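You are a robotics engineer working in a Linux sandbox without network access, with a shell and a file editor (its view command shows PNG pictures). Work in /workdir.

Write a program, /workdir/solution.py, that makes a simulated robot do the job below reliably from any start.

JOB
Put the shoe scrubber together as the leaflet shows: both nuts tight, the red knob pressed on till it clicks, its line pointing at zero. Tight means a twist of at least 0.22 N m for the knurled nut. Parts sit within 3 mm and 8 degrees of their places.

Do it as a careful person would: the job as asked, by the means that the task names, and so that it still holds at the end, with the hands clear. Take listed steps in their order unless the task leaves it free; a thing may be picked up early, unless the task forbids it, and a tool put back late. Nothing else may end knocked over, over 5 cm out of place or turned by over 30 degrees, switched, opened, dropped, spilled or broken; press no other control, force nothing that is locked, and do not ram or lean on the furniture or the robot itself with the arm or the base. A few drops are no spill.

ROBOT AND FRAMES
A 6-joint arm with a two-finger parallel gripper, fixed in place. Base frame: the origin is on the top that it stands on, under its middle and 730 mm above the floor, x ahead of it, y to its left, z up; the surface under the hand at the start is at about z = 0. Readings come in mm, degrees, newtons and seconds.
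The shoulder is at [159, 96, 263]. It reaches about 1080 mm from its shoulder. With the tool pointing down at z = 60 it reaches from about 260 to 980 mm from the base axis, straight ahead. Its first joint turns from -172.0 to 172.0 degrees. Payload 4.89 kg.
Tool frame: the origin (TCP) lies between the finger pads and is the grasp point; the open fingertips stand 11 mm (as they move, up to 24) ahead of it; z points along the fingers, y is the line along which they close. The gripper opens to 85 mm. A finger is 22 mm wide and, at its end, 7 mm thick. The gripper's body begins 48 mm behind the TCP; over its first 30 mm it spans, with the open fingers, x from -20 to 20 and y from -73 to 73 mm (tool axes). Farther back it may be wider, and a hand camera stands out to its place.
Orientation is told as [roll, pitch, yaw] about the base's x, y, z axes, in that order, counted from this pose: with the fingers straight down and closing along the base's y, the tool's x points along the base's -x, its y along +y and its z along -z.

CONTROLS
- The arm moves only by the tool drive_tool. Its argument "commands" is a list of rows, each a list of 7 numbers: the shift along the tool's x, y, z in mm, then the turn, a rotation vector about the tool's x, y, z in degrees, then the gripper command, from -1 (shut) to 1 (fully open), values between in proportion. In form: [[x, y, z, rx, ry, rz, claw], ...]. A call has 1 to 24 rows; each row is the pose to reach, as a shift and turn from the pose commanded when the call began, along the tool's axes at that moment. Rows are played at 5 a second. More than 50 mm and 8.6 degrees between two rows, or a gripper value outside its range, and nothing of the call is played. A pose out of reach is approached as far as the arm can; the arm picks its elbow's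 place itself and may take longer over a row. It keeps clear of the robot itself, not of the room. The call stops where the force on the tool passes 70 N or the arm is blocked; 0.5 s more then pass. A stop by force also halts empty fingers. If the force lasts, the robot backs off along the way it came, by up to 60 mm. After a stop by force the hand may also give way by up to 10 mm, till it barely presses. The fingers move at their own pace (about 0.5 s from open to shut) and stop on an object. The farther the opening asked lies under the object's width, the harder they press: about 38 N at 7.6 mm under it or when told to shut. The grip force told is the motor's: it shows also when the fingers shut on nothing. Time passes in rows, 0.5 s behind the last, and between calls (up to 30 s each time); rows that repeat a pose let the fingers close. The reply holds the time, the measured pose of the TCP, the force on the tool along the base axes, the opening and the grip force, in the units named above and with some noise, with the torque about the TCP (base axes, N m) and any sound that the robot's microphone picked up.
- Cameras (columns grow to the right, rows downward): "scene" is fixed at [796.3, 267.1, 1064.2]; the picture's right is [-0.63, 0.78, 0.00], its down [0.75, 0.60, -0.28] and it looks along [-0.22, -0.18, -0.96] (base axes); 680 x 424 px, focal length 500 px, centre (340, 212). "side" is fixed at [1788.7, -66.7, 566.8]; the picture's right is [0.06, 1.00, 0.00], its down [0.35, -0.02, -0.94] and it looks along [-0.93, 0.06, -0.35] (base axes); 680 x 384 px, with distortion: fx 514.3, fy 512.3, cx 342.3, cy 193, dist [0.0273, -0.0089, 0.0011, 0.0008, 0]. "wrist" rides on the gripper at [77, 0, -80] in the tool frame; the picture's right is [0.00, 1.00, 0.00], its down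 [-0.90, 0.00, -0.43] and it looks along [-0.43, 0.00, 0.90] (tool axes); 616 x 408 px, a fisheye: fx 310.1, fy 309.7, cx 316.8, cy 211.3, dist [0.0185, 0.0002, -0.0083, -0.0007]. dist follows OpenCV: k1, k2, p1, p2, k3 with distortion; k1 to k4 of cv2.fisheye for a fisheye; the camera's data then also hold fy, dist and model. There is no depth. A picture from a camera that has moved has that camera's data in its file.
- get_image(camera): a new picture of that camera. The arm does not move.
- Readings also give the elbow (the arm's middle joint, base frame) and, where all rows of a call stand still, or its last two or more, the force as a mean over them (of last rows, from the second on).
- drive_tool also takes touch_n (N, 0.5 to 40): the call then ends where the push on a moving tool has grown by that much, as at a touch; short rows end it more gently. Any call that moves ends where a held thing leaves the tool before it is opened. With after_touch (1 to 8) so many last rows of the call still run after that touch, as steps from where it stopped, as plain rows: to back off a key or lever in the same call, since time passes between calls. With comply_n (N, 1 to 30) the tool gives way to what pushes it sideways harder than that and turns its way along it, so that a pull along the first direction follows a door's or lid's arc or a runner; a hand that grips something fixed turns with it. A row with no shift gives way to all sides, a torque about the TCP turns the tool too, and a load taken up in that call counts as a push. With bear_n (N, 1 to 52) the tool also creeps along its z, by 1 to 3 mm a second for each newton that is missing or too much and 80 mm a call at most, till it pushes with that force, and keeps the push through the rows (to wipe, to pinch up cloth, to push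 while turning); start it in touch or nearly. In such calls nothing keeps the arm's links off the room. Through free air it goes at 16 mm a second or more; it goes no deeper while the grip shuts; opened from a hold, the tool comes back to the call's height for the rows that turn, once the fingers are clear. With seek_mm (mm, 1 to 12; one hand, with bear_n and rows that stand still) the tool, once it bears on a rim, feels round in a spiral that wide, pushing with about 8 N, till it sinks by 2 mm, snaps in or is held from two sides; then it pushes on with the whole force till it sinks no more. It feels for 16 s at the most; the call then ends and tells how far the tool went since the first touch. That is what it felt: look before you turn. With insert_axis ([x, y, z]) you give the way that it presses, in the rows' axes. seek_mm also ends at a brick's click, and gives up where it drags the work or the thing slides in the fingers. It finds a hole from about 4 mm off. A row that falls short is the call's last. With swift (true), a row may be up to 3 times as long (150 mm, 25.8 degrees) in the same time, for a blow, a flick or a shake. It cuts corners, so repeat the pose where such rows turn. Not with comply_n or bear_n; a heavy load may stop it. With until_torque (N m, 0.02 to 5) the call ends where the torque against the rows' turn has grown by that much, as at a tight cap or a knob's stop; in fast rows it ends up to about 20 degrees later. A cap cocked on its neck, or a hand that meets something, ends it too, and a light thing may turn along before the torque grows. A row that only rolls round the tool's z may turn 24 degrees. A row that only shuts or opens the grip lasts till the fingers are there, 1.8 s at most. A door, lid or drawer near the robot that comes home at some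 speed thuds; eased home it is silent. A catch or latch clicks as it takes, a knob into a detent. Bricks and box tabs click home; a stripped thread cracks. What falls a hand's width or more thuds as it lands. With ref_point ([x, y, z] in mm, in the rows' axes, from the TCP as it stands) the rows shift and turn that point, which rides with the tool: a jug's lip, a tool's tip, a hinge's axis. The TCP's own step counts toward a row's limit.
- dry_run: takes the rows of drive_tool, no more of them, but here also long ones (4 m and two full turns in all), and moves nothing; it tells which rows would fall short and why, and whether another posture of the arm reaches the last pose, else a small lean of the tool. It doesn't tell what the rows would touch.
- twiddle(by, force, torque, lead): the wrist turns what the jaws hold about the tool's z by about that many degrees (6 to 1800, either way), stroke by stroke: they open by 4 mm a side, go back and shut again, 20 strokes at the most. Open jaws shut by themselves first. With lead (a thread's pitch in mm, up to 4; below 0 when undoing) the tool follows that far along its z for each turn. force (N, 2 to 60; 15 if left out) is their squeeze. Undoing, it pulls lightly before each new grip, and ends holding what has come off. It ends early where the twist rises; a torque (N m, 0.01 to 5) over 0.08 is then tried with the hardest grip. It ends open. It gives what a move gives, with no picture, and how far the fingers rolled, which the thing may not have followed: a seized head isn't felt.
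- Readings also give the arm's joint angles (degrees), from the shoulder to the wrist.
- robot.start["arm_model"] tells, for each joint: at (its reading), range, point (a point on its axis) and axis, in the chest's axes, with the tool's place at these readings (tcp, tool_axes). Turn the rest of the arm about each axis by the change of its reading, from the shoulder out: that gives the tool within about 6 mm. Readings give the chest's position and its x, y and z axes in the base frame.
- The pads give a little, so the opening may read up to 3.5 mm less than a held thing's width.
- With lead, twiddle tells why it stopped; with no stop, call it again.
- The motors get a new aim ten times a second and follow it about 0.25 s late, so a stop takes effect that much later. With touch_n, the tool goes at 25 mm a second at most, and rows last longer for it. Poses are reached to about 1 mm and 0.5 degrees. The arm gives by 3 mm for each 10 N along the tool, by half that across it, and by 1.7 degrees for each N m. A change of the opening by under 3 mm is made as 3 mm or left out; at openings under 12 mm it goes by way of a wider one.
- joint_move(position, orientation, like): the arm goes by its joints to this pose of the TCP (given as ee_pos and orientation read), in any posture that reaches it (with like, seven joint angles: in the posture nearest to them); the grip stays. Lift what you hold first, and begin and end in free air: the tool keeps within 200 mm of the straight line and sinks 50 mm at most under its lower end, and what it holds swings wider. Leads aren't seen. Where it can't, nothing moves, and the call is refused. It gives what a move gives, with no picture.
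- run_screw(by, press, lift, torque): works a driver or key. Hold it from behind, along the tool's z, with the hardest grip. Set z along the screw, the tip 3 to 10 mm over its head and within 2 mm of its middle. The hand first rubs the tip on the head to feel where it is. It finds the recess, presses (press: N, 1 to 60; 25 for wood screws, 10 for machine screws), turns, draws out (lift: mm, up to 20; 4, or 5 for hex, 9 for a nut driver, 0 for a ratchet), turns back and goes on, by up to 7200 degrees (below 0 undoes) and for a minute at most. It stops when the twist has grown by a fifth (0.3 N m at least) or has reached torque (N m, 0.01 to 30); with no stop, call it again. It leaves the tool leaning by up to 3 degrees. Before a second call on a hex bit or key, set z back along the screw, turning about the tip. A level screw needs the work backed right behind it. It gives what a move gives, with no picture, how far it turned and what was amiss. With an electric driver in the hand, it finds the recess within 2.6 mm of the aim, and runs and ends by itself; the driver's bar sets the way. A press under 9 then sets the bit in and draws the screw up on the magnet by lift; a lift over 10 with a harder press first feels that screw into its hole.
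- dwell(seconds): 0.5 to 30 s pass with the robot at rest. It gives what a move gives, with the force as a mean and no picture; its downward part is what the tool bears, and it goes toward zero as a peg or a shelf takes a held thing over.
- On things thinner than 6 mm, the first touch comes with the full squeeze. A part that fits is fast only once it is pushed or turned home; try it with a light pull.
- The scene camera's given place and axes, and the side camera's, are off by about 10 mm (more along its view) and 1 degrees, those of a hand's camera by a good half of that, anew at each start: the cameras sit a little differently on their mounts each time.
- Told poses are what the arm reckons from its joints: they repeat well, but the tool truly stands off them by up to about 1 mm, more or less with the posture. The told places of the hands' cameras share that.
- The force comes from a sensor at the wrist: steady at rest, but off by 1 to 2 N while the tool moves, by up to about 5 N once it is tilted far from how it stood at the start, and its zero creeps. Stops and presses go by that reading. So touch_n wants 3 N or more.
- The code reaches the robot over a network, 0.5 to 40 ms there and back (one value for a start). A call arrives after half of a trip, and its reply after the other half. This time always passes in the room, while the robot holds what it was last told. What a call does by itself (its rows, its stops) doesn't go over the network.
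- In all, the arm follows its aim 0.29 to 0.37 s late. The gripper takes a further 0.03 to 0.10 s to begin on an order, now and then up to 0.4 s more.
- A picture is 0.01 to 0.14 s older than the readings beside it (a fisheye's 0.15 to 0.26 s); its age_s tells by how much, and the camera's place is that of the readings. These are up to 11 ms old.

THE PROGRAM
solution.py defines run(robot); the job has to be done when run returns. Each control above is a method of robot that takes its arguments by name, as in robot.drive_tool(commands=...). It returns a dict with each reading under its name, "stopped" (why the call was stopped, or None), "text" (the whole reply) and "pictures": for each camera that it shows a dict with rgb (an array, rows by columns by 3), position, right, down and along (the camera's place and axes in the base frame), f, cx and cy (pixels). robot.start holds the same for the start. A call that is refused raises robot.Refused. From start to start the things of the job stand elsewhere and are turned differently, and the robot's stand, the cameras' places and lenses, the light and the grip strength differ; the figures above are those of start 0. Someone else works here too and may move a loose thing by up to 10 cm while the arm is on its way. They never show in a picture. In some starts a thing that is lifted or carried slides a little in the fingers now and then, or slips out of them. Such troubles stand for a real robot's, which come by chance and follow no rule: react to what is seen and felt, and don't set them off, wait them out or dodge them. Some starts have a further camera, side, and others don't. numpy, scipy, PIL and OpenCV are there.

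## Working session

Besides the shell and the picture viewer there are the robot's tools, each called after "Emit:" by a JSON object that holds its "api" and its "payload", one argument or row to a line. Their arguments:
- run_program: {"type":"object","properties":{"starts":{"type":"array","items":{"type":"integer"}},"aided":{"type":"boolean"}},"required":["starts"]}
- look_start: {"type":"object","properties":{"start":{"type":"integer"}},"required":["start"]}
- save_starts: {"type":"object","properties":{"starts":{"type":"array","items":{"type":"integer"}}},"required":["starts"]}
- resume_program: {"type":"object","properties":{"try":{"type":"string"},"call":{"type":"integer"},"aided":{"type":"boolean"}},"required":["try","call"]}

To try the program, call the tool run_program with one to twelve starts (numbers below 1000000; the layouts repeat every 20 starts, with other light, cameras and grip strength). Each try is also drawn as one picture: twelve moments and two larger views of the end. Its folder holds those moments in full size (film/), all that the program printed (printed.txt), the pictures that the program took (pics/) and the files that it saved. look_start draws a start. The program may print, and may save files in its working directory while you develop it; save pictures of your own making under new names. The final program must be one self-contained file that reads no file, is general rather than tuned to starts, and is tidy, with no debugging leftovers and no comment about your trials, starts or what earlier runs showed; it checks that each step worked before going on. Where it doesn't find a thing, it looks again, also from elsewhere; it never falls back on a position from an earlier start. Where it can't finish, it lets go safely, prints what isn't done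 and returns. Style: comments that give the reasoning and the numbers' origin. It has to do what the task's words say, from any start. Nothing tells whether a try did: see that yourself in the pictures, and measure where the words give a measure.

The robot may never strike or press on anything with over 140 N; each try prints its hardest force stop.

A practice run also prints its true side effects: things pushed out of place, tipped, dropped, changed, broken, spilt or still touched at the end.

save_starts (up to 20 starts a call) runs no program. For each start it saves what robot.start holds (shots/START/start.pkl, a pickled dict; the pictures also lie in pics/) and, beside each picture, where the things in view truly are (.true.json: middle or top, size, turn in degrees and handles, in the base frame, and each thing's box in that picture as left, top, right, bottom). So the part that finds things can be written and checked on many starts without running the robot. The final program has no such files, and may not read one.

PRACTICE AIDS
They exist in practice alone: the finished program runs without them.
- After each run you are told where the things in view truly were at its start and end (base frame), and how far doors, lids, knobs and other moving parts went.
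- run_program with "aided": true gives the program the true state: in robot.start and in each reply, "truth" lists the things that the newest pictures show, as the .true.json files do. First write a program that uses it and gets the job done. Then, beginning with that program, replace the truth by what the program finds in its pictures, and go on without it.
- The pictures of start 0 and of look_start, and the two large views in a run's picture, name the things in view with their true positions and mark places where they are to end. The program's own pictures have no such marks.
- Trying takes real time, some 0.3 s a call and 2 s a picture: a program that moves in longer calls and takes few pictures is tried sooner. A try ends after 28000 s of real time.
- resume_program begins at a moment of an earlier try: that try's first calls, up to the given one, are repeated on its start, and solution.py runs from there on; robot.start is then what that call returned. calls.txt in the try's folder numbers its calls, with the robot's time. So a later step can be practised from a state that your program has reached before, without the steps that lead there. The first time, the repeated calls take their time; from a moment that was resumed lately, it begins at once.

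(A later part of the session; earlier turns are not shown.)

```bash
cd /workdir; cat src/a_head.py src/b_view.py src/c_fit.py
```

```text
"""Put the shoe scrubber together as its leaflet shows.

Order of the leaflet: seal collars, blue, yellow and white brush discs, knurled
nuts, splash guard, then speed knob and soap cup.

The hand camera is first calibrated against the arm's own motion. Every part is
then found by its colours, measured by fitting its edges, measured again in the
fingers, brought home by feel, and looked at in its place before the next step.

Lengths are in mm, angles in degrees, forces in N. A pose is a 4 x 4 matrix.
"""
from itertools import groupby

import cv2
import numpy as np
from scipy.optimize import least_squares
from scipy.spatial.transform import Rotation

UP = np.array([0.0, 0.0, 1.0])


# ------------------------------------------------------------------ geometry

def wrap(angle, period=360.0):
    return (angle + period / 2) % period - period / 2


def rot(axis, angle):
    return Rotation.from_euler(axis, angle, degrees=True).as_matrix()


def pose(position, matrix=None):
    result = np.eye(4)
    result[:3, 3] = position
    if matrix is not None:
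        result[:3, :3] = matrix
    return result


def upright(x, y, z, yaw=0.0):
    return pose([x, y, z], rot('z', yaw))


def apply(frame, points):
    return np.asarray(points, float) @ frame[:3, :3].T + frame[:3, 3]


def inverse(frame):
    return pose(-frame[:3, :3].T @ frame[:3, 3], frame[:3, :3].T)


def yaw_of(frame):
    return np.degrees(np.arctan2(frame[1, 0] - frame[0, 1], frame[0, 0] + frame[1, 1]))


def tilt_of(frame):
    return np.degrees(np.arccos(np.clip(frame[2, 2], -1, 1)))


def heading(angle):
    return np.array([np.cos(np.radians(angle)), np.sin(np.radians(angle)), 0.0])


def apart(a, b):
    """Level distance between two points."""
    return float(np.hypot(a[0] - b[0], a[1] - b[1]))


def nudged(frame, step):
    """The frame shifted by step[:3] and turned by step[3:], along its own axes."""
    return frame @ pose(step[:3], Rotation.from_rotvec(step[3:], degrees=True).as_matrix())


def difference(start, end):
    """The step for which nudged(start, step) is end."""
    change = inverse(start) @ end
    return np.r_[change[:3, 3], Rotation.from_matrix(change[:3, :3]).as_rotvec(degrees=True)]


# ------------------------------------------------------------------ pictures

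class View:
    """A picture with its camera. The hand camera's also knows the tool's pose."""

    def __init__(self, picture, tool=None, opening=85.0, mount=np.zeros(6)):
        self.rgb = np.asarray(picture['rgb'], np.uint8)
        self.smooth = cv2.GaussianBlur(self.rgb.astype(np.float32), (0, 0), 0.7)
        self.focal = np.array([picture['f'], picture.get('fy', picture['f'])], float)
        self.centre = np.array([picture['cx'], picture['cy']], float)
        self.fisheye = picture.get('model') == 'fisheye'
        self.dist = np.asarray(picture.get('dist', np.zeros(4)), float)
        u, _, v = np.linalg.svd(np.stack([picture[k] for k in ('right', 'down', 'along')], 1))
        self.told = pose(picture['position'], u @ v)
        self.tool, self.opening = tool, opening
        self.remount(mount)

    def remount(self, mount):
        self.frame = nudged(self.told, mount)
        self.eye = self.frame[:3, 3]

    def bend(self, angle):
        """Factor by which the fisheye stretches a ray's angle off the axis."""
        a2, k = angle * angle, self.dist
        return 1 + a2 * (k[0] + a2 * (k[1] + a2 * (k[2] + a2 * k[3])))

    def project(self, points):
        q = (np.asarray(points, float) - self.eye) @ self.frame[:3, :3]
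        if self.fisheye:
            radius = np.hypot(q[..., 0], q[..., 1]) + 1e-9
            angle = np.minimum(np.arctan2(radius, q[..., 2]), 1.4)
            scale = angle * self.bend(angle) / radius
        else:
            scale = 1 / np.maximum(q[..., 2], 1e-3)
        return q[..., :2] * scale[..., None] * self.focal + self.centre

    def own_rays(self, pixels):
        m = (np.asarray(pixels, float) - self.centre) / self.focal
        radius = np.hypot(m[..., 0], m[..., 1]) + 1e-9
        angle = radius if self.fisheye else np.arctan(radius)
        if self.fisheye:
            for _ in range(6):
                angle = radius / self.bend(angle)
        return np.concatenate([m * (np.sin(angle) / radius)[..., None], np.cos(angle)[..., None]], -1)

    def at_height(self, point, z):
        """Where the line of sight through a point meets the height z."""
        ray = np.asarray(point, float) - self.eye
        return self.eye + ray * ((z - self.eye[2]) / ray[..., 2])[..., None]

    def sees(self, points):
        """Which points lie in the picture and are not behind the fingers."""
        points = np.asarray(points, float)
        uv = self.project(points)
        rows, columns = self.rgb.shape[:2]
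        seen = (uv[..., 0] > 3) & (uv[..., 0] < columns - 4) & (uv[..., 1] > 3) & (uv[..., 1] < rows - 4)
        if self.fisheye:
            # The lens's image circle ends 1.06 rad off its axis.
            seen &= np.linalg.norm((uv - self.centre) / self.focal, axis=-1) < 1.03
        if self.tool is not None:
            to_tool = inverse(self.tool)
            eye, ends = apply(to_tool, self.eye), apply(to_tool, points)
            for low, high in finger_boxes(self.opening):
                seen &= ~crosses_box(eye, ends, low, high)
        return seen

    def sample(self, uv):
        uv = np.asarray(uv, np.float32)
        return cv2.remap(self.smooth, uv[..., 0], uv[..., 1], cv2.INTER_CUBIC, borderMode=cv2.BORDER_REPLICATE)

    def flatten(self, frame, half_x, half_y, cell):
        """The x-y plane of a frame as a map (rows along y), its seen cells and their points."""
        x, y = np.meshgrid(np.arange(-half_x, half_x + cell / 2, cell), np.arange(-half_y, half_y + cell / 2, cell))
        points = apply(frame, np.stack([x, y, 0 * x], -1))
        return self.sample(self.project(points)), self.sees(points), points


def tip_reach(opening):
    """How far the fingertips stand ahead of the TCP: they swing on 57 mm links, from 11 to 24 mm."""
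    return np.sqrt(56.8 ** 2 - (opening / 2 - 5.4) ** 2) - 32.3


def finger_boxes(opening):
    """Boxes, in the tool's axes, around the pads, the knuckles and the palm."""
    tip, inner = tip_reach(opening), opening / 2
    boxes = [([-22, -75, -90], [22, 75, -46])]
    for side in (-1, 1):
        for x, y0, y1, z0, z1 in ((12, inner - 0.5, inner + 13, tip - 40, tip + 1.5),
                                  (21, inner - 9, inner + 36, -50, tip - 37)):
            boxes.append(([-x, min(side * y0, side * y1), z0], [x, max(side * y0, side * y1), z1]))
    return boxes


def crosses_box(eye, ends, low, high):
    """Whether the lines from eye to ends pass through an axis-parallel box."""
    way = ends - eye
    way = np.where(np.abs(way) < 1e-9, 1e-9, way)
    a, b = (np.asarray(low) - eye) / way, (np.asarray(high) - eye) / way
    enter, leave = np.minimum(a, b).max(-1), np.maximum(a, b).min(-1)
    return (enter < leave) & (enter < 1) & (leave > 0)


def calibrate(views):
    """The hand camera's true seat (a step in its own axes) and the number of matches that agree with it.

    The arm's motion between pictures is known, so the two rays to any spot seen
    twice must meet; the seat is the one that makes them meet best.
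    """
    sift = cv2.SIFT_create(1500, contrastThreshold=0.015, enable_precise_upscale=True)
    spots = []
    for view in views:
        view.remount(np.zeros(6))
        keys, looks = sift.detectAndCompute(cv2.cvtColor(view.smooth, cv2.COLOR_RGB2GRAY).astype(np.uint8), None)
        rays = view.own_rays(np.array([k.pt for k in keys]))
        clear = view.sees(apply(view.frame, rays * 300))
        spots.append((rays[clear], looks[clear]))
    first, second, rays_a, rays_b = [], [], [], []
    for i, one in enumerate(views):
        for j, other in enumerate(views[:i]):
            pairs = [(m.queryIdx, m.trainIdx) for m, n in cv2.BFMatcher().knnMatch(spots[i][1], spots[j][1], k=2)
                     if m.distance < 0.75 * n.distance]
            if not pairs:
                continue
            a, b = spots[i][0][np.array(pairs)[:, 0]], spots[j][0][np.array(pairs)[:, 1]]
            p, q = closest_points(one.eye, a @ one.frame[:3, :3].T, other.eye, b @ other.frame[:3, :3].T)
            # True matches lie on the table's things, and miss by no more than the seat's error explains.
            ceiling = min(one.eye[2], other.eye[2]) - 60
            sound = (np.linalg.norm(p - q, axis=1) < 30) & (p[:, 2] > -60) & (p[:, 2] < ceiling)
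            first += [i] * sound.sum()
            second += [j] * sound.sum()
            rays_a.append(a[sound])
            rays_b.append(b[sound])
    if len(first) < 60:
        return np.zeros(6), 0
    rays_a, rays_b = np.vstack(rays_a), np.vstack(rays_b)

    def misses(seat):
        frames = np.array([nudged(view.told, seat) for view in views])
        a = np.einsum('nij,nj->ni', frames[first, :3, :3], rays_a)
        b = np.einsum('nij,nj->ni', frames[second, :3, :3], rays_b)
        between = frames[second, :3, 3] - frames[first, :3, 3]
        across_a, across_b = np.cross(between, a), np.cross(between, b)
        return views[0].focal[0] * (across_a * b).sum(1) / np.sqrt((across_a ** 2 + across_b ** 2).sum(1))

    # The seat is off by about 5 mm and 0.6 degrees; that weak pull settles what the views leave open.
    pull = 0.3 / np.array([5, 5, 5, 0.6, 0.6, 0.6])
    seat = np.zeros(6)
    for pixels in (4, 1, 0.5):
        seat = least_squares(lambda s: np.r_[misses(s), s * pull], seat, loss='cauchy', f_scale=pixels).x
    return seat, int((np.abs(misses(seat)) < 0.8).sum())


def closest_points(start_a, rays_a, start_b, rays_b):
    between = start_b - start_a
    cos = (rays_a * rays_b).sum(-1)
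    along_a, along_b = rays_a @ between, rays_b @ between
    sin2 = 1 - cos * cos + 1e-9
    return (start_a + rays_a * ((along_a - cos * along_b) / sin2)[..., None],
            start_b + rays_b * ((cos * along_a - along_b) / sin2)[..., None])


# ------------------------------------------------------------------ fitting edges
# An edge model is a table with one row a sample: point (3), direction along the
# edge (3), direction out of the surface (3) and what is expected across it.

# Inside is darker, brighter, redder, bluer or just different; a bright line; a dark dot.
DARK, BRIGHT, REDDER, BLUER, ANY, LINE, DOT = range(7)


def edge_rows(points, along, out, kind):
    points = np.atleast_2d(np.asarray(points, float))
    return np.hstack([points, np.broadcast_to(along, points.shape), np.broadcast_to(out, points.shape),
                      np.full((len(points), 1), kind)])


def circle(radius, z, kind, count=36, at=(0, 0), hole=False):
    angle = (np.arange(count) + 0.5) * 2 * np.pi / count
    out = np.stack([np.cos(angle), np.sin(angle), 0 * angle], 1)
    return edge_rows(out * radius + [at[0], at[1], z], np.cross(UP, out), -out if hole else out, kind)


def line(start, end, out, kind, count):
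    start, end = np.array(start, float), np.array(end, float)
    share = (np.arange(count)[:, None] + 0.5) / count
    return edge_rows(start + (end - start) * share, (end - start) / np.linalg.norm(end - start), out, kind)


def rectangle(x0, x1, y0, y1, z, kind, counts, inset=0.0, hole=False):
    s = -1 if hole else 1
    return np.vstack([line([x0 + inset, y0, z], [x1 - inset, y0, z], [0, -s, 0], kind, counts[0]),
                      line([x0 + inset, y1, z], [x1 - inset, y1, z], [0, s, 0], kind, counts[0]),
                      line([x0, y0 + inset, z], [x0, y1 - inset, z], [-s, 0, 0], kind, counts[1]),
                      line([x1, y0 + inset, z], [x1, y1 - inset, z], [s, 0, 0], kind, counts[1])])


def facing(edges, eye):
    """Whether the wall under each sample is turned toward the eye."""
    return ((eye - edges[:, :3]) * edges[:, 6:9]).sum(1) > 0


def outline(edges, foot, eye):
    """Outline of a wall whose top edge is given: its foot where the wall is seen, else its top."""
    edges = edges.copy()
    edges[facing(edges, eye), 2] = foot
    return edges


def hidden_by_drum(points, eye, at, radius, z0, z1):
    """Whether an upright cylinder stands between the eye and the points."""
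    way = points - eye
    drop = np.minimum(way[:, 2], -1e-6)
    enter, leave = np.clip((z1 - eye[2]) / drop, 0, 1), np.clip((z0 - eye[2]) / drop, 0, 1)
    level = way[:, :2]
    share = np.clip(level @ (np.asarray(at) - eye[:2]) / ((level ** 2).sum(1) + 1e-9), enter, leave)
    return (leave > enter) & (np.linalg.norm(eye[:2] + level * share[:, None] - at, axis=1) < radius)


def edge_profiles(view, frame, edges, reach):
    """Strength of each sample's edge at half-pixel steps across it."""
    points = apply(frame, edges[:, :3])
    uv = view.project(points)
    along = view.project(points + 0.5 * edges[:, 3:6] @ frame[:3, :3].T) - uv
    along /= np.linalg.norm(along, axis=1, keepdims=True) + 1e-9
    across = np.stack([-along[:, 1], along[:, 0]], 1)
    out = view.project(points + 0.5 * edges[:, 6:9] @ frame[:3, :3].T) - uv
    across *= np.where((across * out).sum(1) < 0, -1, 1)[:, None]
    steps = np.arange(-2 * int(reach) - 5, 2 * int(reach) + 6) / 2
    row = uv[:, None] + across[:, None] * steps[:, None]
    colour = sum(view.sample(row + side * along[:, None]) for side in (-1, 0, 1)) / 3
    # The logarithm makes an edge on a black part count like one on a white part.
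    level = np.log(np.maximum(colour, 0) + 25)
    gain = 1 / (colour.mean((1, 2), keepdims=True) + 25)
    slope = (colour[:, 5:-3] - colour[:, 3:-5]) * gain
    grey = slope.mean(2)
    ridge = (level[:, 4:-4] - (level[:, :-8] + level[:, 8:]) / 2).mean(2)
    red = slope[..., 1:].mean(2) - slope[..., 0]
    blue = slope[..., 0] - slope[..., 2]
    kind = edges[:, 9, None]
    strength = np.select([kind == DARK, kind == BRIGHT, kind == REDDER, kind == BLUER, kind == LINE, kind == DOT],
                         [grey, -grey, red, blue, ridge, -ridge], np.sqrt((slope ** 2).mean(2)))
    return uv, across, steps[4:-4], strength


def find_edges(view, frame, edges, reach):
    """For each sample: the pixel of the edge near it, the direction across, and its strength."""
    uv, across, steps, strength = edge_profiles(view, frame, edges, reach)
    middle = strength[:, 1:-1]
    peaks = (middle >= strength[:, :-2]) & (middle > strength[:, 2:])
    merit = np.where(peaks, middle, 0) * np.exp(-0.7 * (steps[1:-1] / reach) ** 2)
    best = merit.argmax(1)
    n = np.arange(len(uv))
    before, top, after = strength[n, best], strength[n, best + 1], strength[n, best + 2]
    shift = np.clip(0.5 * (before - after) / np.minimum(before - 2 * top + after, -1e-9), -0.5, 0.5)
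    offset = steps[best + 1] + shift / 2
    return uv + across * offset[:, None], across, np.where(merit[n, best] > 0, top, 0)


class Fit:
    """A fitted pose, the share of the model's edges found on it and how many were in sight."""

    def __init__(self, frame, share, count):
        self.frame, self.share, self.count = frame, share, count
        self.at, self.yaw = frame[:3, 3], yaw_of(frame)


def fit_edges(views, model, frame, leeway, reaches=(4, 3, 2, 2), anchor=None):
    """Move a model's frame till its edges lie on those of the pictures.

    model(eye) gives the edges seen from a point of its frame. leeway tells how
    far each of the six ways may plausibly differ from the anchor.
    """
    anchor = frame if anchor is None else anchor
    stiffness = 1 / np.maximum(np.asarray(leeway, float), 1e-3)
    share, count = 0.0, 0
    for reach in reaches:
        found = []
        for view in views:
            edges = model(apply(inverse(frame), view.eye))
            edges = edges[view.sees(apply(frame, edges[:, :3]))]
            if len(edges):
                found.append((view, edges[:, :3], *find_edges(view, frame, edges, reach)))
        if not found:
            return Fit(frame, 0.0, 0)
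        strength = np.concatenate([f[4] for f in found])

        def misses(trial):
            return np.concatenate([((view.project(apply(trial, points)) - uv) * across).sum(1)
                                   for view, points, uv, across, _ in found])

        for _ in range(3):
            miss = misses(frame)
            slopes = np.stack([misses(nudged(frame, 0.01 * way)) - miss for way in np.eye(6)], 1) / 0.01
            # Neighbouring samples err alike, so each counts as good to a pixel only.
            weight = np.clip(strength / 0.06, 0, 1) ** 2 / (1 + (miss / (0.3 * reach)) ** 2) ** 2
            normal = slopes.T @ (slopes * weight[:, None]) + np.diag(stiffness ** 2)
            pull = slopes.T @ (miss * weight) + stiffness ** 2 * difference(anchor, frame)
            frame = nudged(frame, -np.linalg.solve(normal, pull))
        # Grain makes peaks of about 0.015; a true edge stands out from that.
        share, count = float(np.mean((np.abs(misses(frame)) < 0.9) & (strength > 0.025))), len(strength)
    return Fit(frame, share, count)


def edges_as_seen(view, model, frame):
    """A fitted model's edges, moved onto those of the picture. From this close, no model is exact to a pixel."""
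    edges = model(apply(inverse(frame), view.eye))
    edges = edges[view.sees(apply(frame, edges[:, :3]))]
    uv, across, strength = find_edges(view, frame, edges, 2)
    here = view.project(apply(frame, edges[:, :3]))
    millimetre_out = view.project(apply(frame, edges[:, :3] + edges[:, 6:9])) - here
    edges[:, :3] += edges[:, 6:9] * (((uv - here) * across).sum(1) / (millimetre_out * across).sum(1))[:, None]
    return edges[strength > 0.04]


def square_turn(views, frame):
    """By how much a square hole is turned from a frame's axes: the commonest direction of its edges.

    Both edges of its chamfer run alike, so it does not matter which of them catches the light.
    """
    angles, weights = [], []
    for view in views:
        rgb, seen, points = view.flatten(frame, 12, 12, 0.25)
        level = cv2.GaussianBlur(np.log(np.maximum(rgb, 0) + 25), (0, 0), 2.5)
        along_y, along_x = np.gradient(level, axis=(0, 1))
        near_hole = seen & (np.linalg.norm(points - frame[:3, 3], axis=-1) < 10.5)
        doubled = ((along_x + 1j * along_y) ** 2).sum(-1)[near_hole]
        angles.append(np.degrees(np.angle(doubled)) / 2)
        weights.append(np.abs(doubled))
    turns = np.arange(-45, 45, 0.25)
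    votes, _ = np.histogram(wrap(np.concatenate(angles), 90), np.r_[turns, 45] - 0.125, weights=np.concatenate(weights))
    return turns[(np.exp(-0.5 * (wrap(turns[:, None] - turns, 90) / 5) ** 2) @ votes).argmax()]


def line_turn(view, frame):
    """By how much the knob's white line is turned from a frame's y: the way to the pale spots on its red face."""
    rgb, _, points = view.flatten(frame, 13, 13, 0.25)
    spots = apply(inverse(frame), points) @ [1, 1j, 0]
    face = np.abs(spots) < 12
    pale = rgb[face][:, 1:].sum(1) / (rgb[face][:, 0] + 8)
    red, white = np.percentile(pale, [50, 99])
    return wrap(np.degrees(np.angle(ramp(pale, (red + white) / 2, white + 0.01) @ spots[face])) - 90)
```

```bash
cd /workdir; cat src/d_models.py src/e_find.py
```

```text
# ------------------------------------------------------------------ the scrubber's shapes
# Measured on the parts. The base's frame lies on the table under its middle, x toward
# the teal panel, y toward the guard's channel. A part's frame lies in the middle of its top.

BASE_HALF, PANEL_Z, DECK_Z = (160.0, 85.0), 57.5, 58.0
SPINDLES = ((-100.0, -14.0), (30.0, -14.0))
SPINDLE_HALF, SHOULDER_Z, SPINDLE_TOP = 6.0, 146.0, 164.0
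RING, RING_TOP = (124.0, 42.0), 70.0
CHANNEL, CHANNEL_TOP = (-35.0, 62.0), 74.0
KNOB_PIN, KNOB_PIN_TOP, KNOB_TOP = (124.0, -40.0), 70.0, 80.0
NUT_TOP, THREAD_PITCH = 172.0, 1.25
GUARD_HALF, GUARD_HEIGHT = 99.5, 110.0
HUB = 15.0  # radius of a collar's or disc's hub


def base_edges(eye, stacks=(DECK_Z, DECK_Z), guard=False):
    """Edges of the base that stay in sight when its spindles are stacked to these heights."""
    pin = np.array([*KNOB_PIN, PANEL_Z])
    drain = [[-35.2 + 6 * i, -58 + 6 * j, DECK_Z] for i in (-1, 0, 1) for j in (-1, 0, 1)]
    parts = [outline(circle(25.5, RING_TOP, DARK, 40, RING), PANEL_Z, eye),
             outline(circle(21.3, RING_TOP - 1.5, DARK, 40, RING, hole=True), PANEL_Z, eye),
             outline(rectangle(-140.3, 70.3, 54.5, 69.4, CHANNEL_TOP, DARK, (30, 4), 2), DECK_Z, eye),
             outline(circle(7.8, 59.0, ANY, 16, KNOB_PIN), PANEL_Z, eye),
             edge_rows(drain, [1, 0, 0], [0, 1, 0], DOT), edge_rows(drain, [0, 1, 0], [1, 0, 0], DOT),
             line(pin + [0, 18.5, 0], pin + [0, 21.5, 0], [1, 0, 0], LINE, 3)]
    for (x, y), top in zip(SPINDLES, stacks):
        for i, j in ((1, 1), (1, -1), (-1, 1), (-1, -1)):
            corner = np.array([x + i * SPINDLE_HALF, y + j * SPINDLE_HALF])
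            if top < 130 and ((eye[:2] - corner) * [i, j] > 0).any():
                count = int(140 - top) // 6 + 2
                parts.append(line([*corner, top + 4], [*corner, SHOULDER_Z - 5], [i, -j, 0], ANY, count))
    edges = np.vstack(parts)
    hidden = np.zeros(len(edges), bool)
    for at, top in zip(SPINDLES, stacks):
        off_spindle = np.linalg.norm(edges[:, :2] - at, axis=1) > 12
        hidden |= off_spindle & hidden_by_drum(edges[:, :3], eye, at, 10, DECK_Z, SPINDLE_TOP + 8)
        if top > DECK_Z:
            hidden |= hidden_by_drum(edges[:, :3], eye, at, 44 if top > 80 else 27, DECK_Z, top - 2)
    if guard:
        hidden |= crosses_box(eye, edges[:, :3], [-137, 58, CHANNEL_TOP], [67, 66, 172])
    return edges[~hidden]


def square_hole(half, kind):
    return rectangle(-half, half, -half, half, 0, kind, (8, 8), 1.0, hole=True)


def collar_edges(eye):
    flange = outline(circle(24.8, -13.2, DARK, 36), -14.3, eye)
    return np.vstack([square_hole(6.9, ANY), circle(14.4, 0, ANY, 24),
                      flange[~hidden_by_drum(flange[:, :3], eye, (0, 0), HUB + 1, -13, 0)]])


def disc_edges(eye):
    core = circle(22, -13, BRIGHT, 20)
    return np.vstack([square_hole(6.5, BRIGHT), circle(HUB, 0, ANY, 28),
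                      core[~hidden_by_drum(core[:, :3], eye, (0, 0), HUB + 1, -13, 0)]])


def nut_edges(eye):
    return np.vstack([circle(8, 0, REDDER, 32), circle(15, -0.5, ANY, 20)])


def knob_edges(eye):
    """The knob's white line runs from its middle toward its y."""
    rim, face = circle(15.4, -1.5, REDDER, 40), circle(14.1, 0, ANY, 32)
    round_edges = np.vstack([rim[~facing(rim, eye)], face[facing(face, eye)]])
    return np.vstack([round_edges[(round_edges[:, 1] < 0) | (np.abs(round_edges[:, 0]) > 3)],
                      line([-1.3, 3.5, 0], [-1.3, 14, 0], [-1, 0, 0], BRIGHT, 10),
                      line([1.3, 3.5, 0], [1.3, 14, 0], [1, 0, 0], BRIGHT, 10),
                      line([-0.6, 2.2, 0], [0.6, 2.2, 0], [0, -1, 0], BRIGHT, 2)])


def cup_edges(eye):
    return np.vstack([circle(20.8, -0.7, ANY, 40), circle(18.4, -0.7, BRIGHT, 40, hole=True)])


def guard_edges(eye):
    """The guard's top runs along its x. A side that is turned to the eye shows the face below instead."""
    top = rectangle(-GUARD_HALF, GUARD_HALF, -1.9, 1.9, 0, BLUER, (30, 4), 0.8)
    ends = [line([x, 0, -8], [x, 0, -85], [np.sign(x), 0, 0], BLUER, 8) for x in (-GUARD_HALF, GUARD_HALF)]
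    steep = abs(eye[1]) < 0.25 * eye[2]
    top = top[steep | ~facing(top, eye)]
    return top if abs(eye[1]) < 20 else np.vstack([top, *ends])


# ------------------------------------------------------------------ finding things by their colours

def ramp(value, low, high):
    return np.clip((value - low) / (high - low), 0, 1)


# How much a pixel is of each colour, from u = log(red / green) and v = log(green / blue), which do not
# change with the light. As (u, v), blue is (-0.45, -0.6), teal (-0.45, -0.07), yellow (0.2, 1.2), the cup's
# orange (0.4, 0.3) to (0.9, 1), red (0.9, 0) and the wood (0.2, 0.3). Colour casts shift these by about 0.05.
TINTS = {'blue': lambda u, v: ramp(-v, 0.2, 0.38) * ramp(-u, 0.05, 0.2),
         'teal': lambda u, v: ramp(-u, 0.13, 0.27) * ramp(v - 0.4 * u, -0.04, 0.03),
         'yellow': lambda u, v: ramp(v, 0.5, 0.8) * ramp(u, 0.46, 0.36),
         'warm': lambda u, v: ramp(u, 0.27, 0.38),
         'red': lambda u, v: ramp(u, 0.33, 0.55) * ramp(v, 0.36, 0.24),
         'grey': lambda u, v: ramp(np.hypot(u, v), 0.26, 0.14),
         'wood': lambda u, v: ramp(u, 0.06, 0.14) * ramp(v, 0.12, 0.2),
         'cool': lambda u, v: np.clip(-u - v, 0, 0.3)}


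class Chart:
    """A view's colours, laid out on level planes around a point. Heights count from that point's."""

    def __init__(self, view, centre, reach, cell=2.5):
        self.view, self.centre, self.reach, self.cell = view, np.asarray(centre, float), reach, cell
        self.planes = {}

    def layer(self, tint, z):
        """A tint, or the logarithm of the 'light', on a plane, and which of its cells are seen."""
        if z not in self.planes:
            rgb, seen, _ = self.view.flatten(pose(self.centre + z * UP), self.reach, self.reach, self.cell)
            self.planes[z] = cv2.split(np.log(np.maximum(rgb, 0) + 8)), seen
        (red, green, blue), seen = self.planes[z]
        values = (red + green + blue) / 3 if tint == 'light' else TINTS[tint](red - green, green - blue)
        return values, seen.astype(np.float32)

    def points(self, rows, columns, z):
        return self.centre + np.stack([columns, rows, 0 * rows], -1) * self.cell + [-self.reach, -self.reach, z]

    def mean(self, tint, z, kernel, power=1, needed=0.8):
        """Mean of a tint under a kernel, for each place of it; NaN where too little is seen."""
        values, seen = self.layer(tint, z)
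        kernel = kernel.astype(np.float32) / kernel.sum()
        total, share = (cv2.filter2D(layer, -1, kernel, borderType=cv2.BORDER_CONSTANT)
                        for layer in (values ** power * seen, seen))
        return total / np.where(share > needed, share, np.nan)

    def offsets(self, reach):
        steps = np.arange(-int(reach / self.cell), int(reach / self.cell) + 1) * self.cell
        return np.meshgrid(steps, steps)

    def ring(self, tint, z, inner, outer, power=1):
        radius = np.hypot(*self.offsets(outer))
        return self.mean(tint, z, (radius >= inner) & (radius <= outer), power, 0.5 if inner > 15 else 0.8)

    def unevenness(self, z, inner, outer):
        variance = self.ring('light', z, inner, outer, 2) - self.ring('light', z, inner, outer) ** 2
        return np.sqrt(np.maximum(variance, 0))

    def peaks(self, score, z, least):
        """(score, point) of the local bests, best first."""
        score = np.nan_to_num(score).astype(np.float32)
        best = (score >= cv2.dilate(score, np.ones((int(50 / self.cell) | 1,) * 2))) & (score > least)
        return sorted(zip(score[best].tolist(), self.points(*np.nonzero(best), z)), key=lambda peak: -peak[0])


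# Each score is a product of conditions, and near 1 where the part stands.

def coloured_disc_score(tint):
    def score(chart):
        return (chart.ring(tint, 26, 9, 19) * ramp(chart.ring(tint, 14, 25, 38), 0.1, 1)
                * (1 - chart.ring(tint, 8, 47, 56)))
    return score


def white_disc_score(chart):
    """A bright core with a dark hole, among grey bristles."""
    core = chart.ring('light', 24, 10, 18)
    return (np.tanh((core - chart.ring('light', 14, 27, 38) - chart.unevenness(14, 27, 38) / 2).clip(0) / 0.2)
            * np.tanh((core - chart.ring('light', 30, 0, 5)).clip(0) / 0.25)
            * chart.ring('grey', 24, 0, 20) * ramp(chart.ring('grey', 14, 25, 36), 0.2, 0.7)
            * ramp(chart.unevenness(24, 10, 18), 0.45, 0.15))


def collar_score(chart):
    """A dark patch, as dark toward its rim as within, on an even ground."""
    ground = chart.ring('light', 2, 30, 37) - chart.unevenness(2, 30, 37) / 2
    patch = np.maximum(chart.ring('light', 6, 17, 23), chart.ring('light', 14, 0, 14))
    return (np.tanh((ground - patch).clip(0) / 0.25) * chart.ring('grey', 10, 0, 21)
            * ramp(chart.ring('red', 24, 0, 14), 0.08, 0.01) * ramp(chart.unevenness(10, 8, 21), 0.45, 0.2))


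def nut_score(chart):
    """A red cap on a dark body."""
    body = chart.ring('light', 22, 11, 15.5)
    return (ramp(chart.ring('red', 24, 0, 6), 0.05, 1) * ramp(chart.ring('red', 24, 11.5, 16), 0.5, 0)
            * np.tanh((chart.ring('light', 2, 27, 34) - body).clip(0) / 0.3))


def knob_score(chart):
    return ramp(chart.ring('red', 22, 0, 14), 0.4, 0.95) * ramp(chart.ring('red', 12, 24, 32), 0.5, 0)


def cup_score(chart):
    """A warm patch that takes in both the cup's mouth and its foot; the knob is too small for that."""
    return (ramp(chart.ring('warm', 48, 0, 21), 0.4, 1) * ramp(chart.ring('warm', 4, 0, 19), 0.4, 1)
            * (1 - chart.ring('warm', 26, 36, 44)))


def search_base(view, centre, reach):
    """(score, frame) of the base: a teal panel and a teal rim around a deck that is not teal."""
    chart = Chart(view, [*centre[:2], 0], reach, 5.0)
    teal, seen = chart.layer('teal', PANEL_Z)
    east, north = chart.offsets(230)
    best = (0.0, upright(*centre[:2], 0))
    for yaw in range(0, 360, 4):
        cos, sin, _ = heading(yaw)
        x, y = east * cos + north * sin, north * cos - east * sin
        beyond = np.maximum(np.abs(x) - BASE_HALF[0], np.abs(y) - BASE_HALF[1])
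        zones = ((0.6, (beyond < -3) & (x > 84)), (0.4, (beyond < 0) & (beyond > -9) & (x < 84)),
                 (-0.8, (beyond < -16) & (x < 68)), (-0.4, (beyond > 15) & (beyond < 40)))
        kernel = sum(weight * zone / zone.sum() for weight, zone in zones).astype(np.float32)
        score = cv2.filter2D(teal * seen, -1, kernel, borderType=cv2.BORDER_CONSTANT)
        cell = np.unravel_index(score.argmax(), score.shape)
        if score[cell] > best[0]:
            best = (float(score[cell]), upright(*chart.points(*cell, 0), yaw))
    return best


def search_guard(charts, z):
    """Likely (score, frame) of the guard's top: lines as long as it, bluer in each chart than what lies beyond."""
    first = charts[0]
    east, north = first.offsets(first.reach)
    layers = []
    for chart in charts:
        # The base and the blue discs are bluish too, but far more so than the clear guard.
        foreign = np.maximum(chart.layer('teal', z)[0], chart.layer('blue', z)[0])
        layers.append(np.dstack([*chart.layer('cool', z), cv2.dilate(cv2.blur(foreign, (3, 3)), np.ones((7, 7)))]))
    along = np.arange(-50, 51) * first.cell
    kernel = (np.abs(along) < GUARD_HALF) * first.cell / (2 * GUARD_HALF)
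    kernel -= (np.abs(along) > GUARD_HALF + 3) * kernel.max()
    lines = []
    for yaw in range(180):
        frame = upright(*(first.centre + z * UP), yaw)
        cos, sin, _ = heading(yaw)
        where = [((offset + first.reach) / first.cell).astype(np.float32)
                 for offset in (east * cos - north * sin, east * sin + north * cos)]
        contrasts = []
        for chart, layer in zip(charts, layers):
            cool, seen, foreign = cv2.split(cv2.remap(layer, *where, cv2.INTER_LINEAR))
            far_side = north > apply(inverse(frame), chart.view.eye)[1]
            beyond = np.where(far_side, np.roll(cool, -3, 0), np.roll(cool, 3, 0))
            contrast = np.tanh((cool - beyond).clip(0) / 0.08) * ramp(foreign, 0.9, 0.6)
            contrasts.append(np.where(seen > 0.99, contrast, 0.3))
        score = cv2.filter2D(np.min(contrasts, 0), -1, kernel[None], borderType=cv2.BORDER_CONSTANT)
        lines += [(float(score[cell]), frame @ upright(east[cell], north[cell], 0))
                  for cell in enumerate(score.argmax(1)) if score[cell] > 0.45]
    distinct = []
    for score, frame in sorted(lines, key=lambda found: -found[0]):
        steps = [np.abs(difference(other, frame)) for _, other in distinct]
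        if len(distinct) < 6 and all(step[1] > 12 or 12 < step[5] < 168 for step in steps):
            distinct.append((score, frame))
    return distinct
```

```bash
cd /workdir; cat src/f_arm.py
```

```text
# ------------------------------------------------------------------ the arm

FINGERS_DOWN = np.diag([-1.0, 1.0, -1.0])
# From the robot's arm_model: first axis, shoulder height, the two links, the wrist's
# offsets across and along the arm's plane, and the length from the wrist to the TCP.
AXIS = np.array([60.0, 0.0, 0.0])
SHOULDER_HEIGHT, UPPER_ARM, FOREARM = 263.0, 425.0, 392.0
WRIST_ACROSS, WRIST_ALONG, HAND = 133.8, 100.0, 242.0
# The elbow's range of 2 to 164 degrees as a distance from the shoulder, the nearest that the
# wrist may come to the arm's column, and the last joint's range, each with a little to spare.
SPAN, NEAREST_WRIST, LAST_JOINT = (155.0, 808.0), 195.0, 172.0
# With the first joint turned farther right than this, the arm comes close to the mast on the robot's stand.
MAST_AT = -113.0
# A wall may stand close behind the robot, so the elbow swings back hardly beyond the
# shoulder's housing, unless the work itself lies too near for that.
ELBOW_ROOM = 40.0
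# Close to the column, the hand camera's housing can meet the shoulder's.
SHOULDER_RADIUS, CAMERA_CORNERS = 68.0, [[100, y, z] for y in (-40, 40) for z in (-62, -110)]


def hand_pose(position, yaw, lean=0.0):
    """Fingers down; the camera sits opposite to heading(yaw). A positive lean lowers the camera's side."""
    return pose(position, rot('z', yaw) @ FINGERS_DOWN @ rot('y', -lean))


class Posture:
    """How the arm stands for a tool pose: its first and last joint, and where wrist and elbow are."""

    def __init__(self, tool):
        wrist = tool[:3, 3] - HAND * tool[:3, 2]
        radius = max(apart(wrist, AXIS), WRIST_ACROSS + 1)
        self.first = bearing_of(wrist) - np.degrees(np.arcsin(WRIST_ACROSS / radius))
        ahead, across = heading(self.first), heading(self.first + 90)
        # The wrist's middle link is square to the fingers and lies in the arm's plane.
        link = (tool[:3, 2] @ ahead) * UP - tool[2, 2] * ahead
        link /= np.linalg.norm(link)
        self.last = np.degrees(np.arctan2(link @ tool[:3, 1], -link @ tool[:3, 0]))
        shoulder = AXIS + SHOULDER_HEIGHT * UP
        forearm_end = wrist - WRIST_ALONG * link - WRIST_ACROSS * across - shoulder
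        span = np.linalg.norm(forearm_end)
        bend = np.arccos(min((UPPER_ARM ** 2 + span ** 2 - FOREARM ** 2) / (2 * UPPER_ARM * span), 1))
        self.elbow_back = -UPPER_ARM * np.cos(np.arctan2(forearm_end[2], forearm_end @ ahead) + bend)
        corners = apply(tool, CAMERA_CORNERS) - shoulder
        camera_gap = np.hypot(corners @ ahead, corners[:, 2]).min() - SHOULDER_RADIUS
        # How far the arm is from being too stretched or too folded, and from any limit at all.
        self.outward = SPAN[1] - span
        self.inward = min(span - SPAN[0], radius - NEAREST_WRIST, camera_gap)
        self.spare = min(self.outward, self.inward, LAST_JOINT - abs(self.last), self.first - MAST_AT)


def bearing_of(point):
    return np.degrees(np.arctan2(point[1], point[0] - AXIS[0]))


def reachable(tool, margin=0.0):
    """Whether the arm gets there with some room to spare, in mm and degrees."""
    return Posture(tool).spare >= margin


def within_reach(tool, elbow_room=np.inf):
    """The pose, drawn toward or away from the arm's column as far as the elbow needs."""
    tool = tool.copy()
    for _ in range(150):
        arm = Posture(tool)
        if arm.outward < 5:
            tool[:3, 3] -= heading(arm.first) * min(6 - arm.outward, 20)
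        elif arm.inward < 3 or arm.elbow_back > elbow_room:
            tool[:3, 3] += 2 * heading(bearing_of(tool[:3, 3] - HAND * tool[:3, 2]))
        else:
            break
    return tool


def raised(frame, height):
    return pose(frame[:3, 3] + height * UP, frame[:3, :3])


def at_height(frame, z):
    return raised(frame, z - frame[2, 3])


def backed(tool, distance):
    return nudged(tool, [0, 0, -distance, 0, 0, 0])


def between(start, end, share):
    """A pose part of the way. A long way is an arc about the column, which keeps the arm from folding up."""
    def angles(tool):
        # The yaw is counted so that it never winds past the last joint's ends.
        result, arm = Rotation.from_matrix(tool[:3, :3] @ FINGERS_DOWN).as_euler('ZYX', degrees=True), Posture(tool)
        result[0] = arm.first - arm.last + wrap(result[0] - arm.first + arm.last)
        return result

    def mix(measure):
        return measure(start) + (measure(end) - measure(start)) * share

    at, matrix = mix(lambda tool: tool[:3, 3]), rot('ZYX', mix(angles)) @ FINGERS_DOWN
    if apart(start[:3, 3], end[:3, 3]) < 80:
        return pose(at, matrix)
    bearing, radius = mix(lambda tool: np.array([bearing_of(tool[:3, 3]), apart(tool[:3, 3], AXIS)]))
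    return within_reach(pose(AXIS + radius * heading(bearing) + at[2] * UP, matrix))


def route(waypoints, step):
    """Poses along the legs, about a step apart and within a row's limits of 50 mm and 8.6 degrees."""
    poses = []
    for start, end in zip(waypoints, waypoints[1:]):
        whole = difference(start, end)
        count = int(max(np.linalg.norm(whole[:3]) / step, np.linalg.norm(whole[3:]) / 7.5)) + 1
        while True:
            leg = [start, *[between(start, end, share) for share in np.arange(1, count) / count], end]
            sizes = np.linalg.norm(np.reshape([difference(p, q) for p, q in zip(leg, leg[1:])], (-1, 2, 3)), axis=2)
            if count > 90 or (sizes < [48, 8.4]).all():
                break
            count += count // 6 + 1
        poses += leg[1:]
    return poses


def hand_points(opening):
    """Points all over the pads, knuckles, body and camera, in the tool's axes."""
    tip, inner = tip_reach(opening), opening / 2
    boxes = [([-11, inner, tip - 37], [11, inner + 9, tip]), ([-11, -inner - 9, tip - 37], [11, -inner, tip]),
             ([-20, inner - 5, -78], [20, inner + 31, tip - 37]), ([-20, -inner - 31, -78], [20, 5 - inner, tip - 37]),
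             ([-20, -45, -78], [20, 45, -48]), ([-42, -45, -140], [42, 45, -78]), ([30, -40, -110], [100, 40, -62])]
    grids = [np.meshgrid(*[np.linspace(a, b, int((b - a) / 14) + 2) for a, b in zip(low, high)]) for low, high in boxes]
    return np.vstack([np.stack(grid, -1).reshape(-1, 3) for grid in grids])


class Block:
    """Room taken from the table up to a height: a rectangle about a frame, widened by a radius."""

    def __init__(self, frame, top, radius=0.0, half=(0.0, 0.0)):
        self.to_own, self.top = inverse(upright(*frame[:2, 3], 0, yaw_of(frame))), top
        self.radius, self.half = radius, np.array(half)

    def distance(self, points):
        beside = np.maximum(np.abs(apply(self.to_own, points)[..., :2]) - self.half, 0)
        level, above = np.linalg.norm(beside, axis=-1) - self.radius, points[..., 2] - self.top
        return np.where((level > 0) & (above > 0), np.hypot(level, above), np.maximum(level, above))


def clearance(tool, points, blocks):
    """Least distance of points in the tool's axes from the blocks, as far as it is under 50 mm."""
    points = apply(tool, points)
    reach = np.linalg.norm(points[:, :2] - tool[:2, 3], axis=1).max() + 50
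    near = [block for block in blocks if block.distance(tool[:3, 3] * [1, 1, 0]) < reach]
    return min([50, *[block.distance(points).min() for block in near]])


class Trouble(Exception):
    """A step went wrong in a way that another attempt may mend."""


class Arm:
    """The robot's controls, with rows worked out from the measured pose."""

    def __init__(self, robot):
        self.robot = robot
        self.claw = 1.0
        self.mount = np.zeros(6)
        self.gripped = None  # the opening on the part that is held
        self.heard = ''
        self.longest_step = 40.0
        self.read(robot.start)

    def read(self, reply):
        self.tool = pose(reply['ee_pos'], rot('xyz', reply['orientation']) @ FINGERS_DOWN)
        self.at = self.tool[:3, 3]
        self.opening = reply['width']
        self.force = np.array(reply.get('mean force', reply['force']), float)
        self.twist = reply['wrist_torque'][2]
        self.stopped = reply['stopped']
        self.heard += str(reply.get('heard', ''))
        if self.gripped is not None and self.opening < max(self.gripped - 8, 1.5):
            self.gripped = None
            raise Trouble('the part slipped out of the fingers')

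    def rows(self, poses):
        return [[*map(float, difference(self.tool, p)), self.claw] for p in poses]

    def play(self, poses, **options):
        self.read(self.robot.drive_tool(commands=self.rows(poses), **options))

    def move(self, *waypoints, step=40.0, hold=0, **options):
        """Go through the poses and rest for some rows; false if something stopped the hand."""
        poses = route([self.tool, *waypoints], min(step, self.longest_step))
        while poses:
            # 20 rows turn less than a half circle, and leave room for the resting rows.
            batch, poses = poses[:20], poses[20:]
            self.play(batch + batch[-1:] * (0 if poses else hold), **options)
            if self.stopped:
                return False
        return True

    def travel(self, *waypoints, step=40.0, hold=3):
        """Go through free air. Where the arm is held up, it goes a little way back as it came."""
        start, target = self.tool, waypoints[-1]
        free = self.move(*waypoints, step=step, hold=hold)
        # Having borne a load, the arm may stand some millimetres beside its aim.
        if free and 3 < np.linalg.norm(self.at - target[:3, 3]) < 25:
            free = self.move(target, step=10, hold=hold)
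        if not free:
            # Something unseen stands about, so from now on the arm goes at 50 mm a second at most.
            self.longest_step = 10.0
        if not free or np.linalg.norm(self.at - target[:3, 3]) > 8:
            way = [start, *route([start, *waypoints], 40)]
            here = max(np.argmin([np.linalg.norm(difference(self.tool, tool)) for tool in way]), 1)
            self.move(*way[max(here - 3, 0):here][::-1], step=20)
            raise Trouble('the arm was held up on its way')

    def can_follow(self, waypoints):
        """Asks the robot, which also knows its own stand."""
        poses = [self.tool]
        for start, end in zip([self.tool, *waypoints], waypoints):
            leg = route([start, end], 40)
            poses += leg[::-max(len(leg) // 4, 1)][::-1]
        return 'fall short' not in self.robot.dry_run(commands=self.rows(poses[1:][-24:]))['text']

    def settle(self, target):
        """Close the gap left by a long move. The motors aim in steps of about 1.1 mm and 0.5 degrees."""
        for _ in range(3):
            gap = difference(self.tool, target)
            if apart(self.at, target[:3, 3]) < 0.7 and abs(gap[2]) < 1 and np.abs(gap[3:]).max() < 0.45:
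                break
            self.move(target, hold=2)

    def aim_opening(self, width):
        self.claw = float(np.clip(width / 42.5 - 1, -1, 1))

    def set_opening(self, width):
        self.aim_opening(width)
        self.play([self.tool] * 4)

    def grip(self, width):
        """Shut the fingers on a thing of this width. The pads give, so the opening may read 3.5 mm less."""
        self.set_opening(0)
        if not max(width - 4, 1.5) < self.opening < width + 2.5:
            raise Trouble(f'the fingers shut to {self.opening} mm instead of {width}')
        self.gripped = self.opening

    def release(self, width):
        self.gripped = None
        self.aim_opening(width)
        # A pressing arm is sprung by about 1 mm for each 2 N, which would else stay in its aim.
        self.play([raised(self.tool, max(self.force[2] - 6, 0) / 2)] * 4)

    def twiddle(self, angle, torque, lead):
        """Spin a nut with a light squeeze; true if its twist rose."""
        self.read(self.robot.twiddle(by=angle, force=15, torque=torque, lead=lead))
        self.aim_opening(self.opening)
        return bool(self.stopped)

    def look_at_scene(self):
        return View(self.robot.get_image(camera='scene')['pictures']['scene'])

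    def look(self):
        picture = self.robot.get_image(camera='wrist')['pictures']['wrist']
        return View(picture, self.tool, self.opening, self.mount)
```

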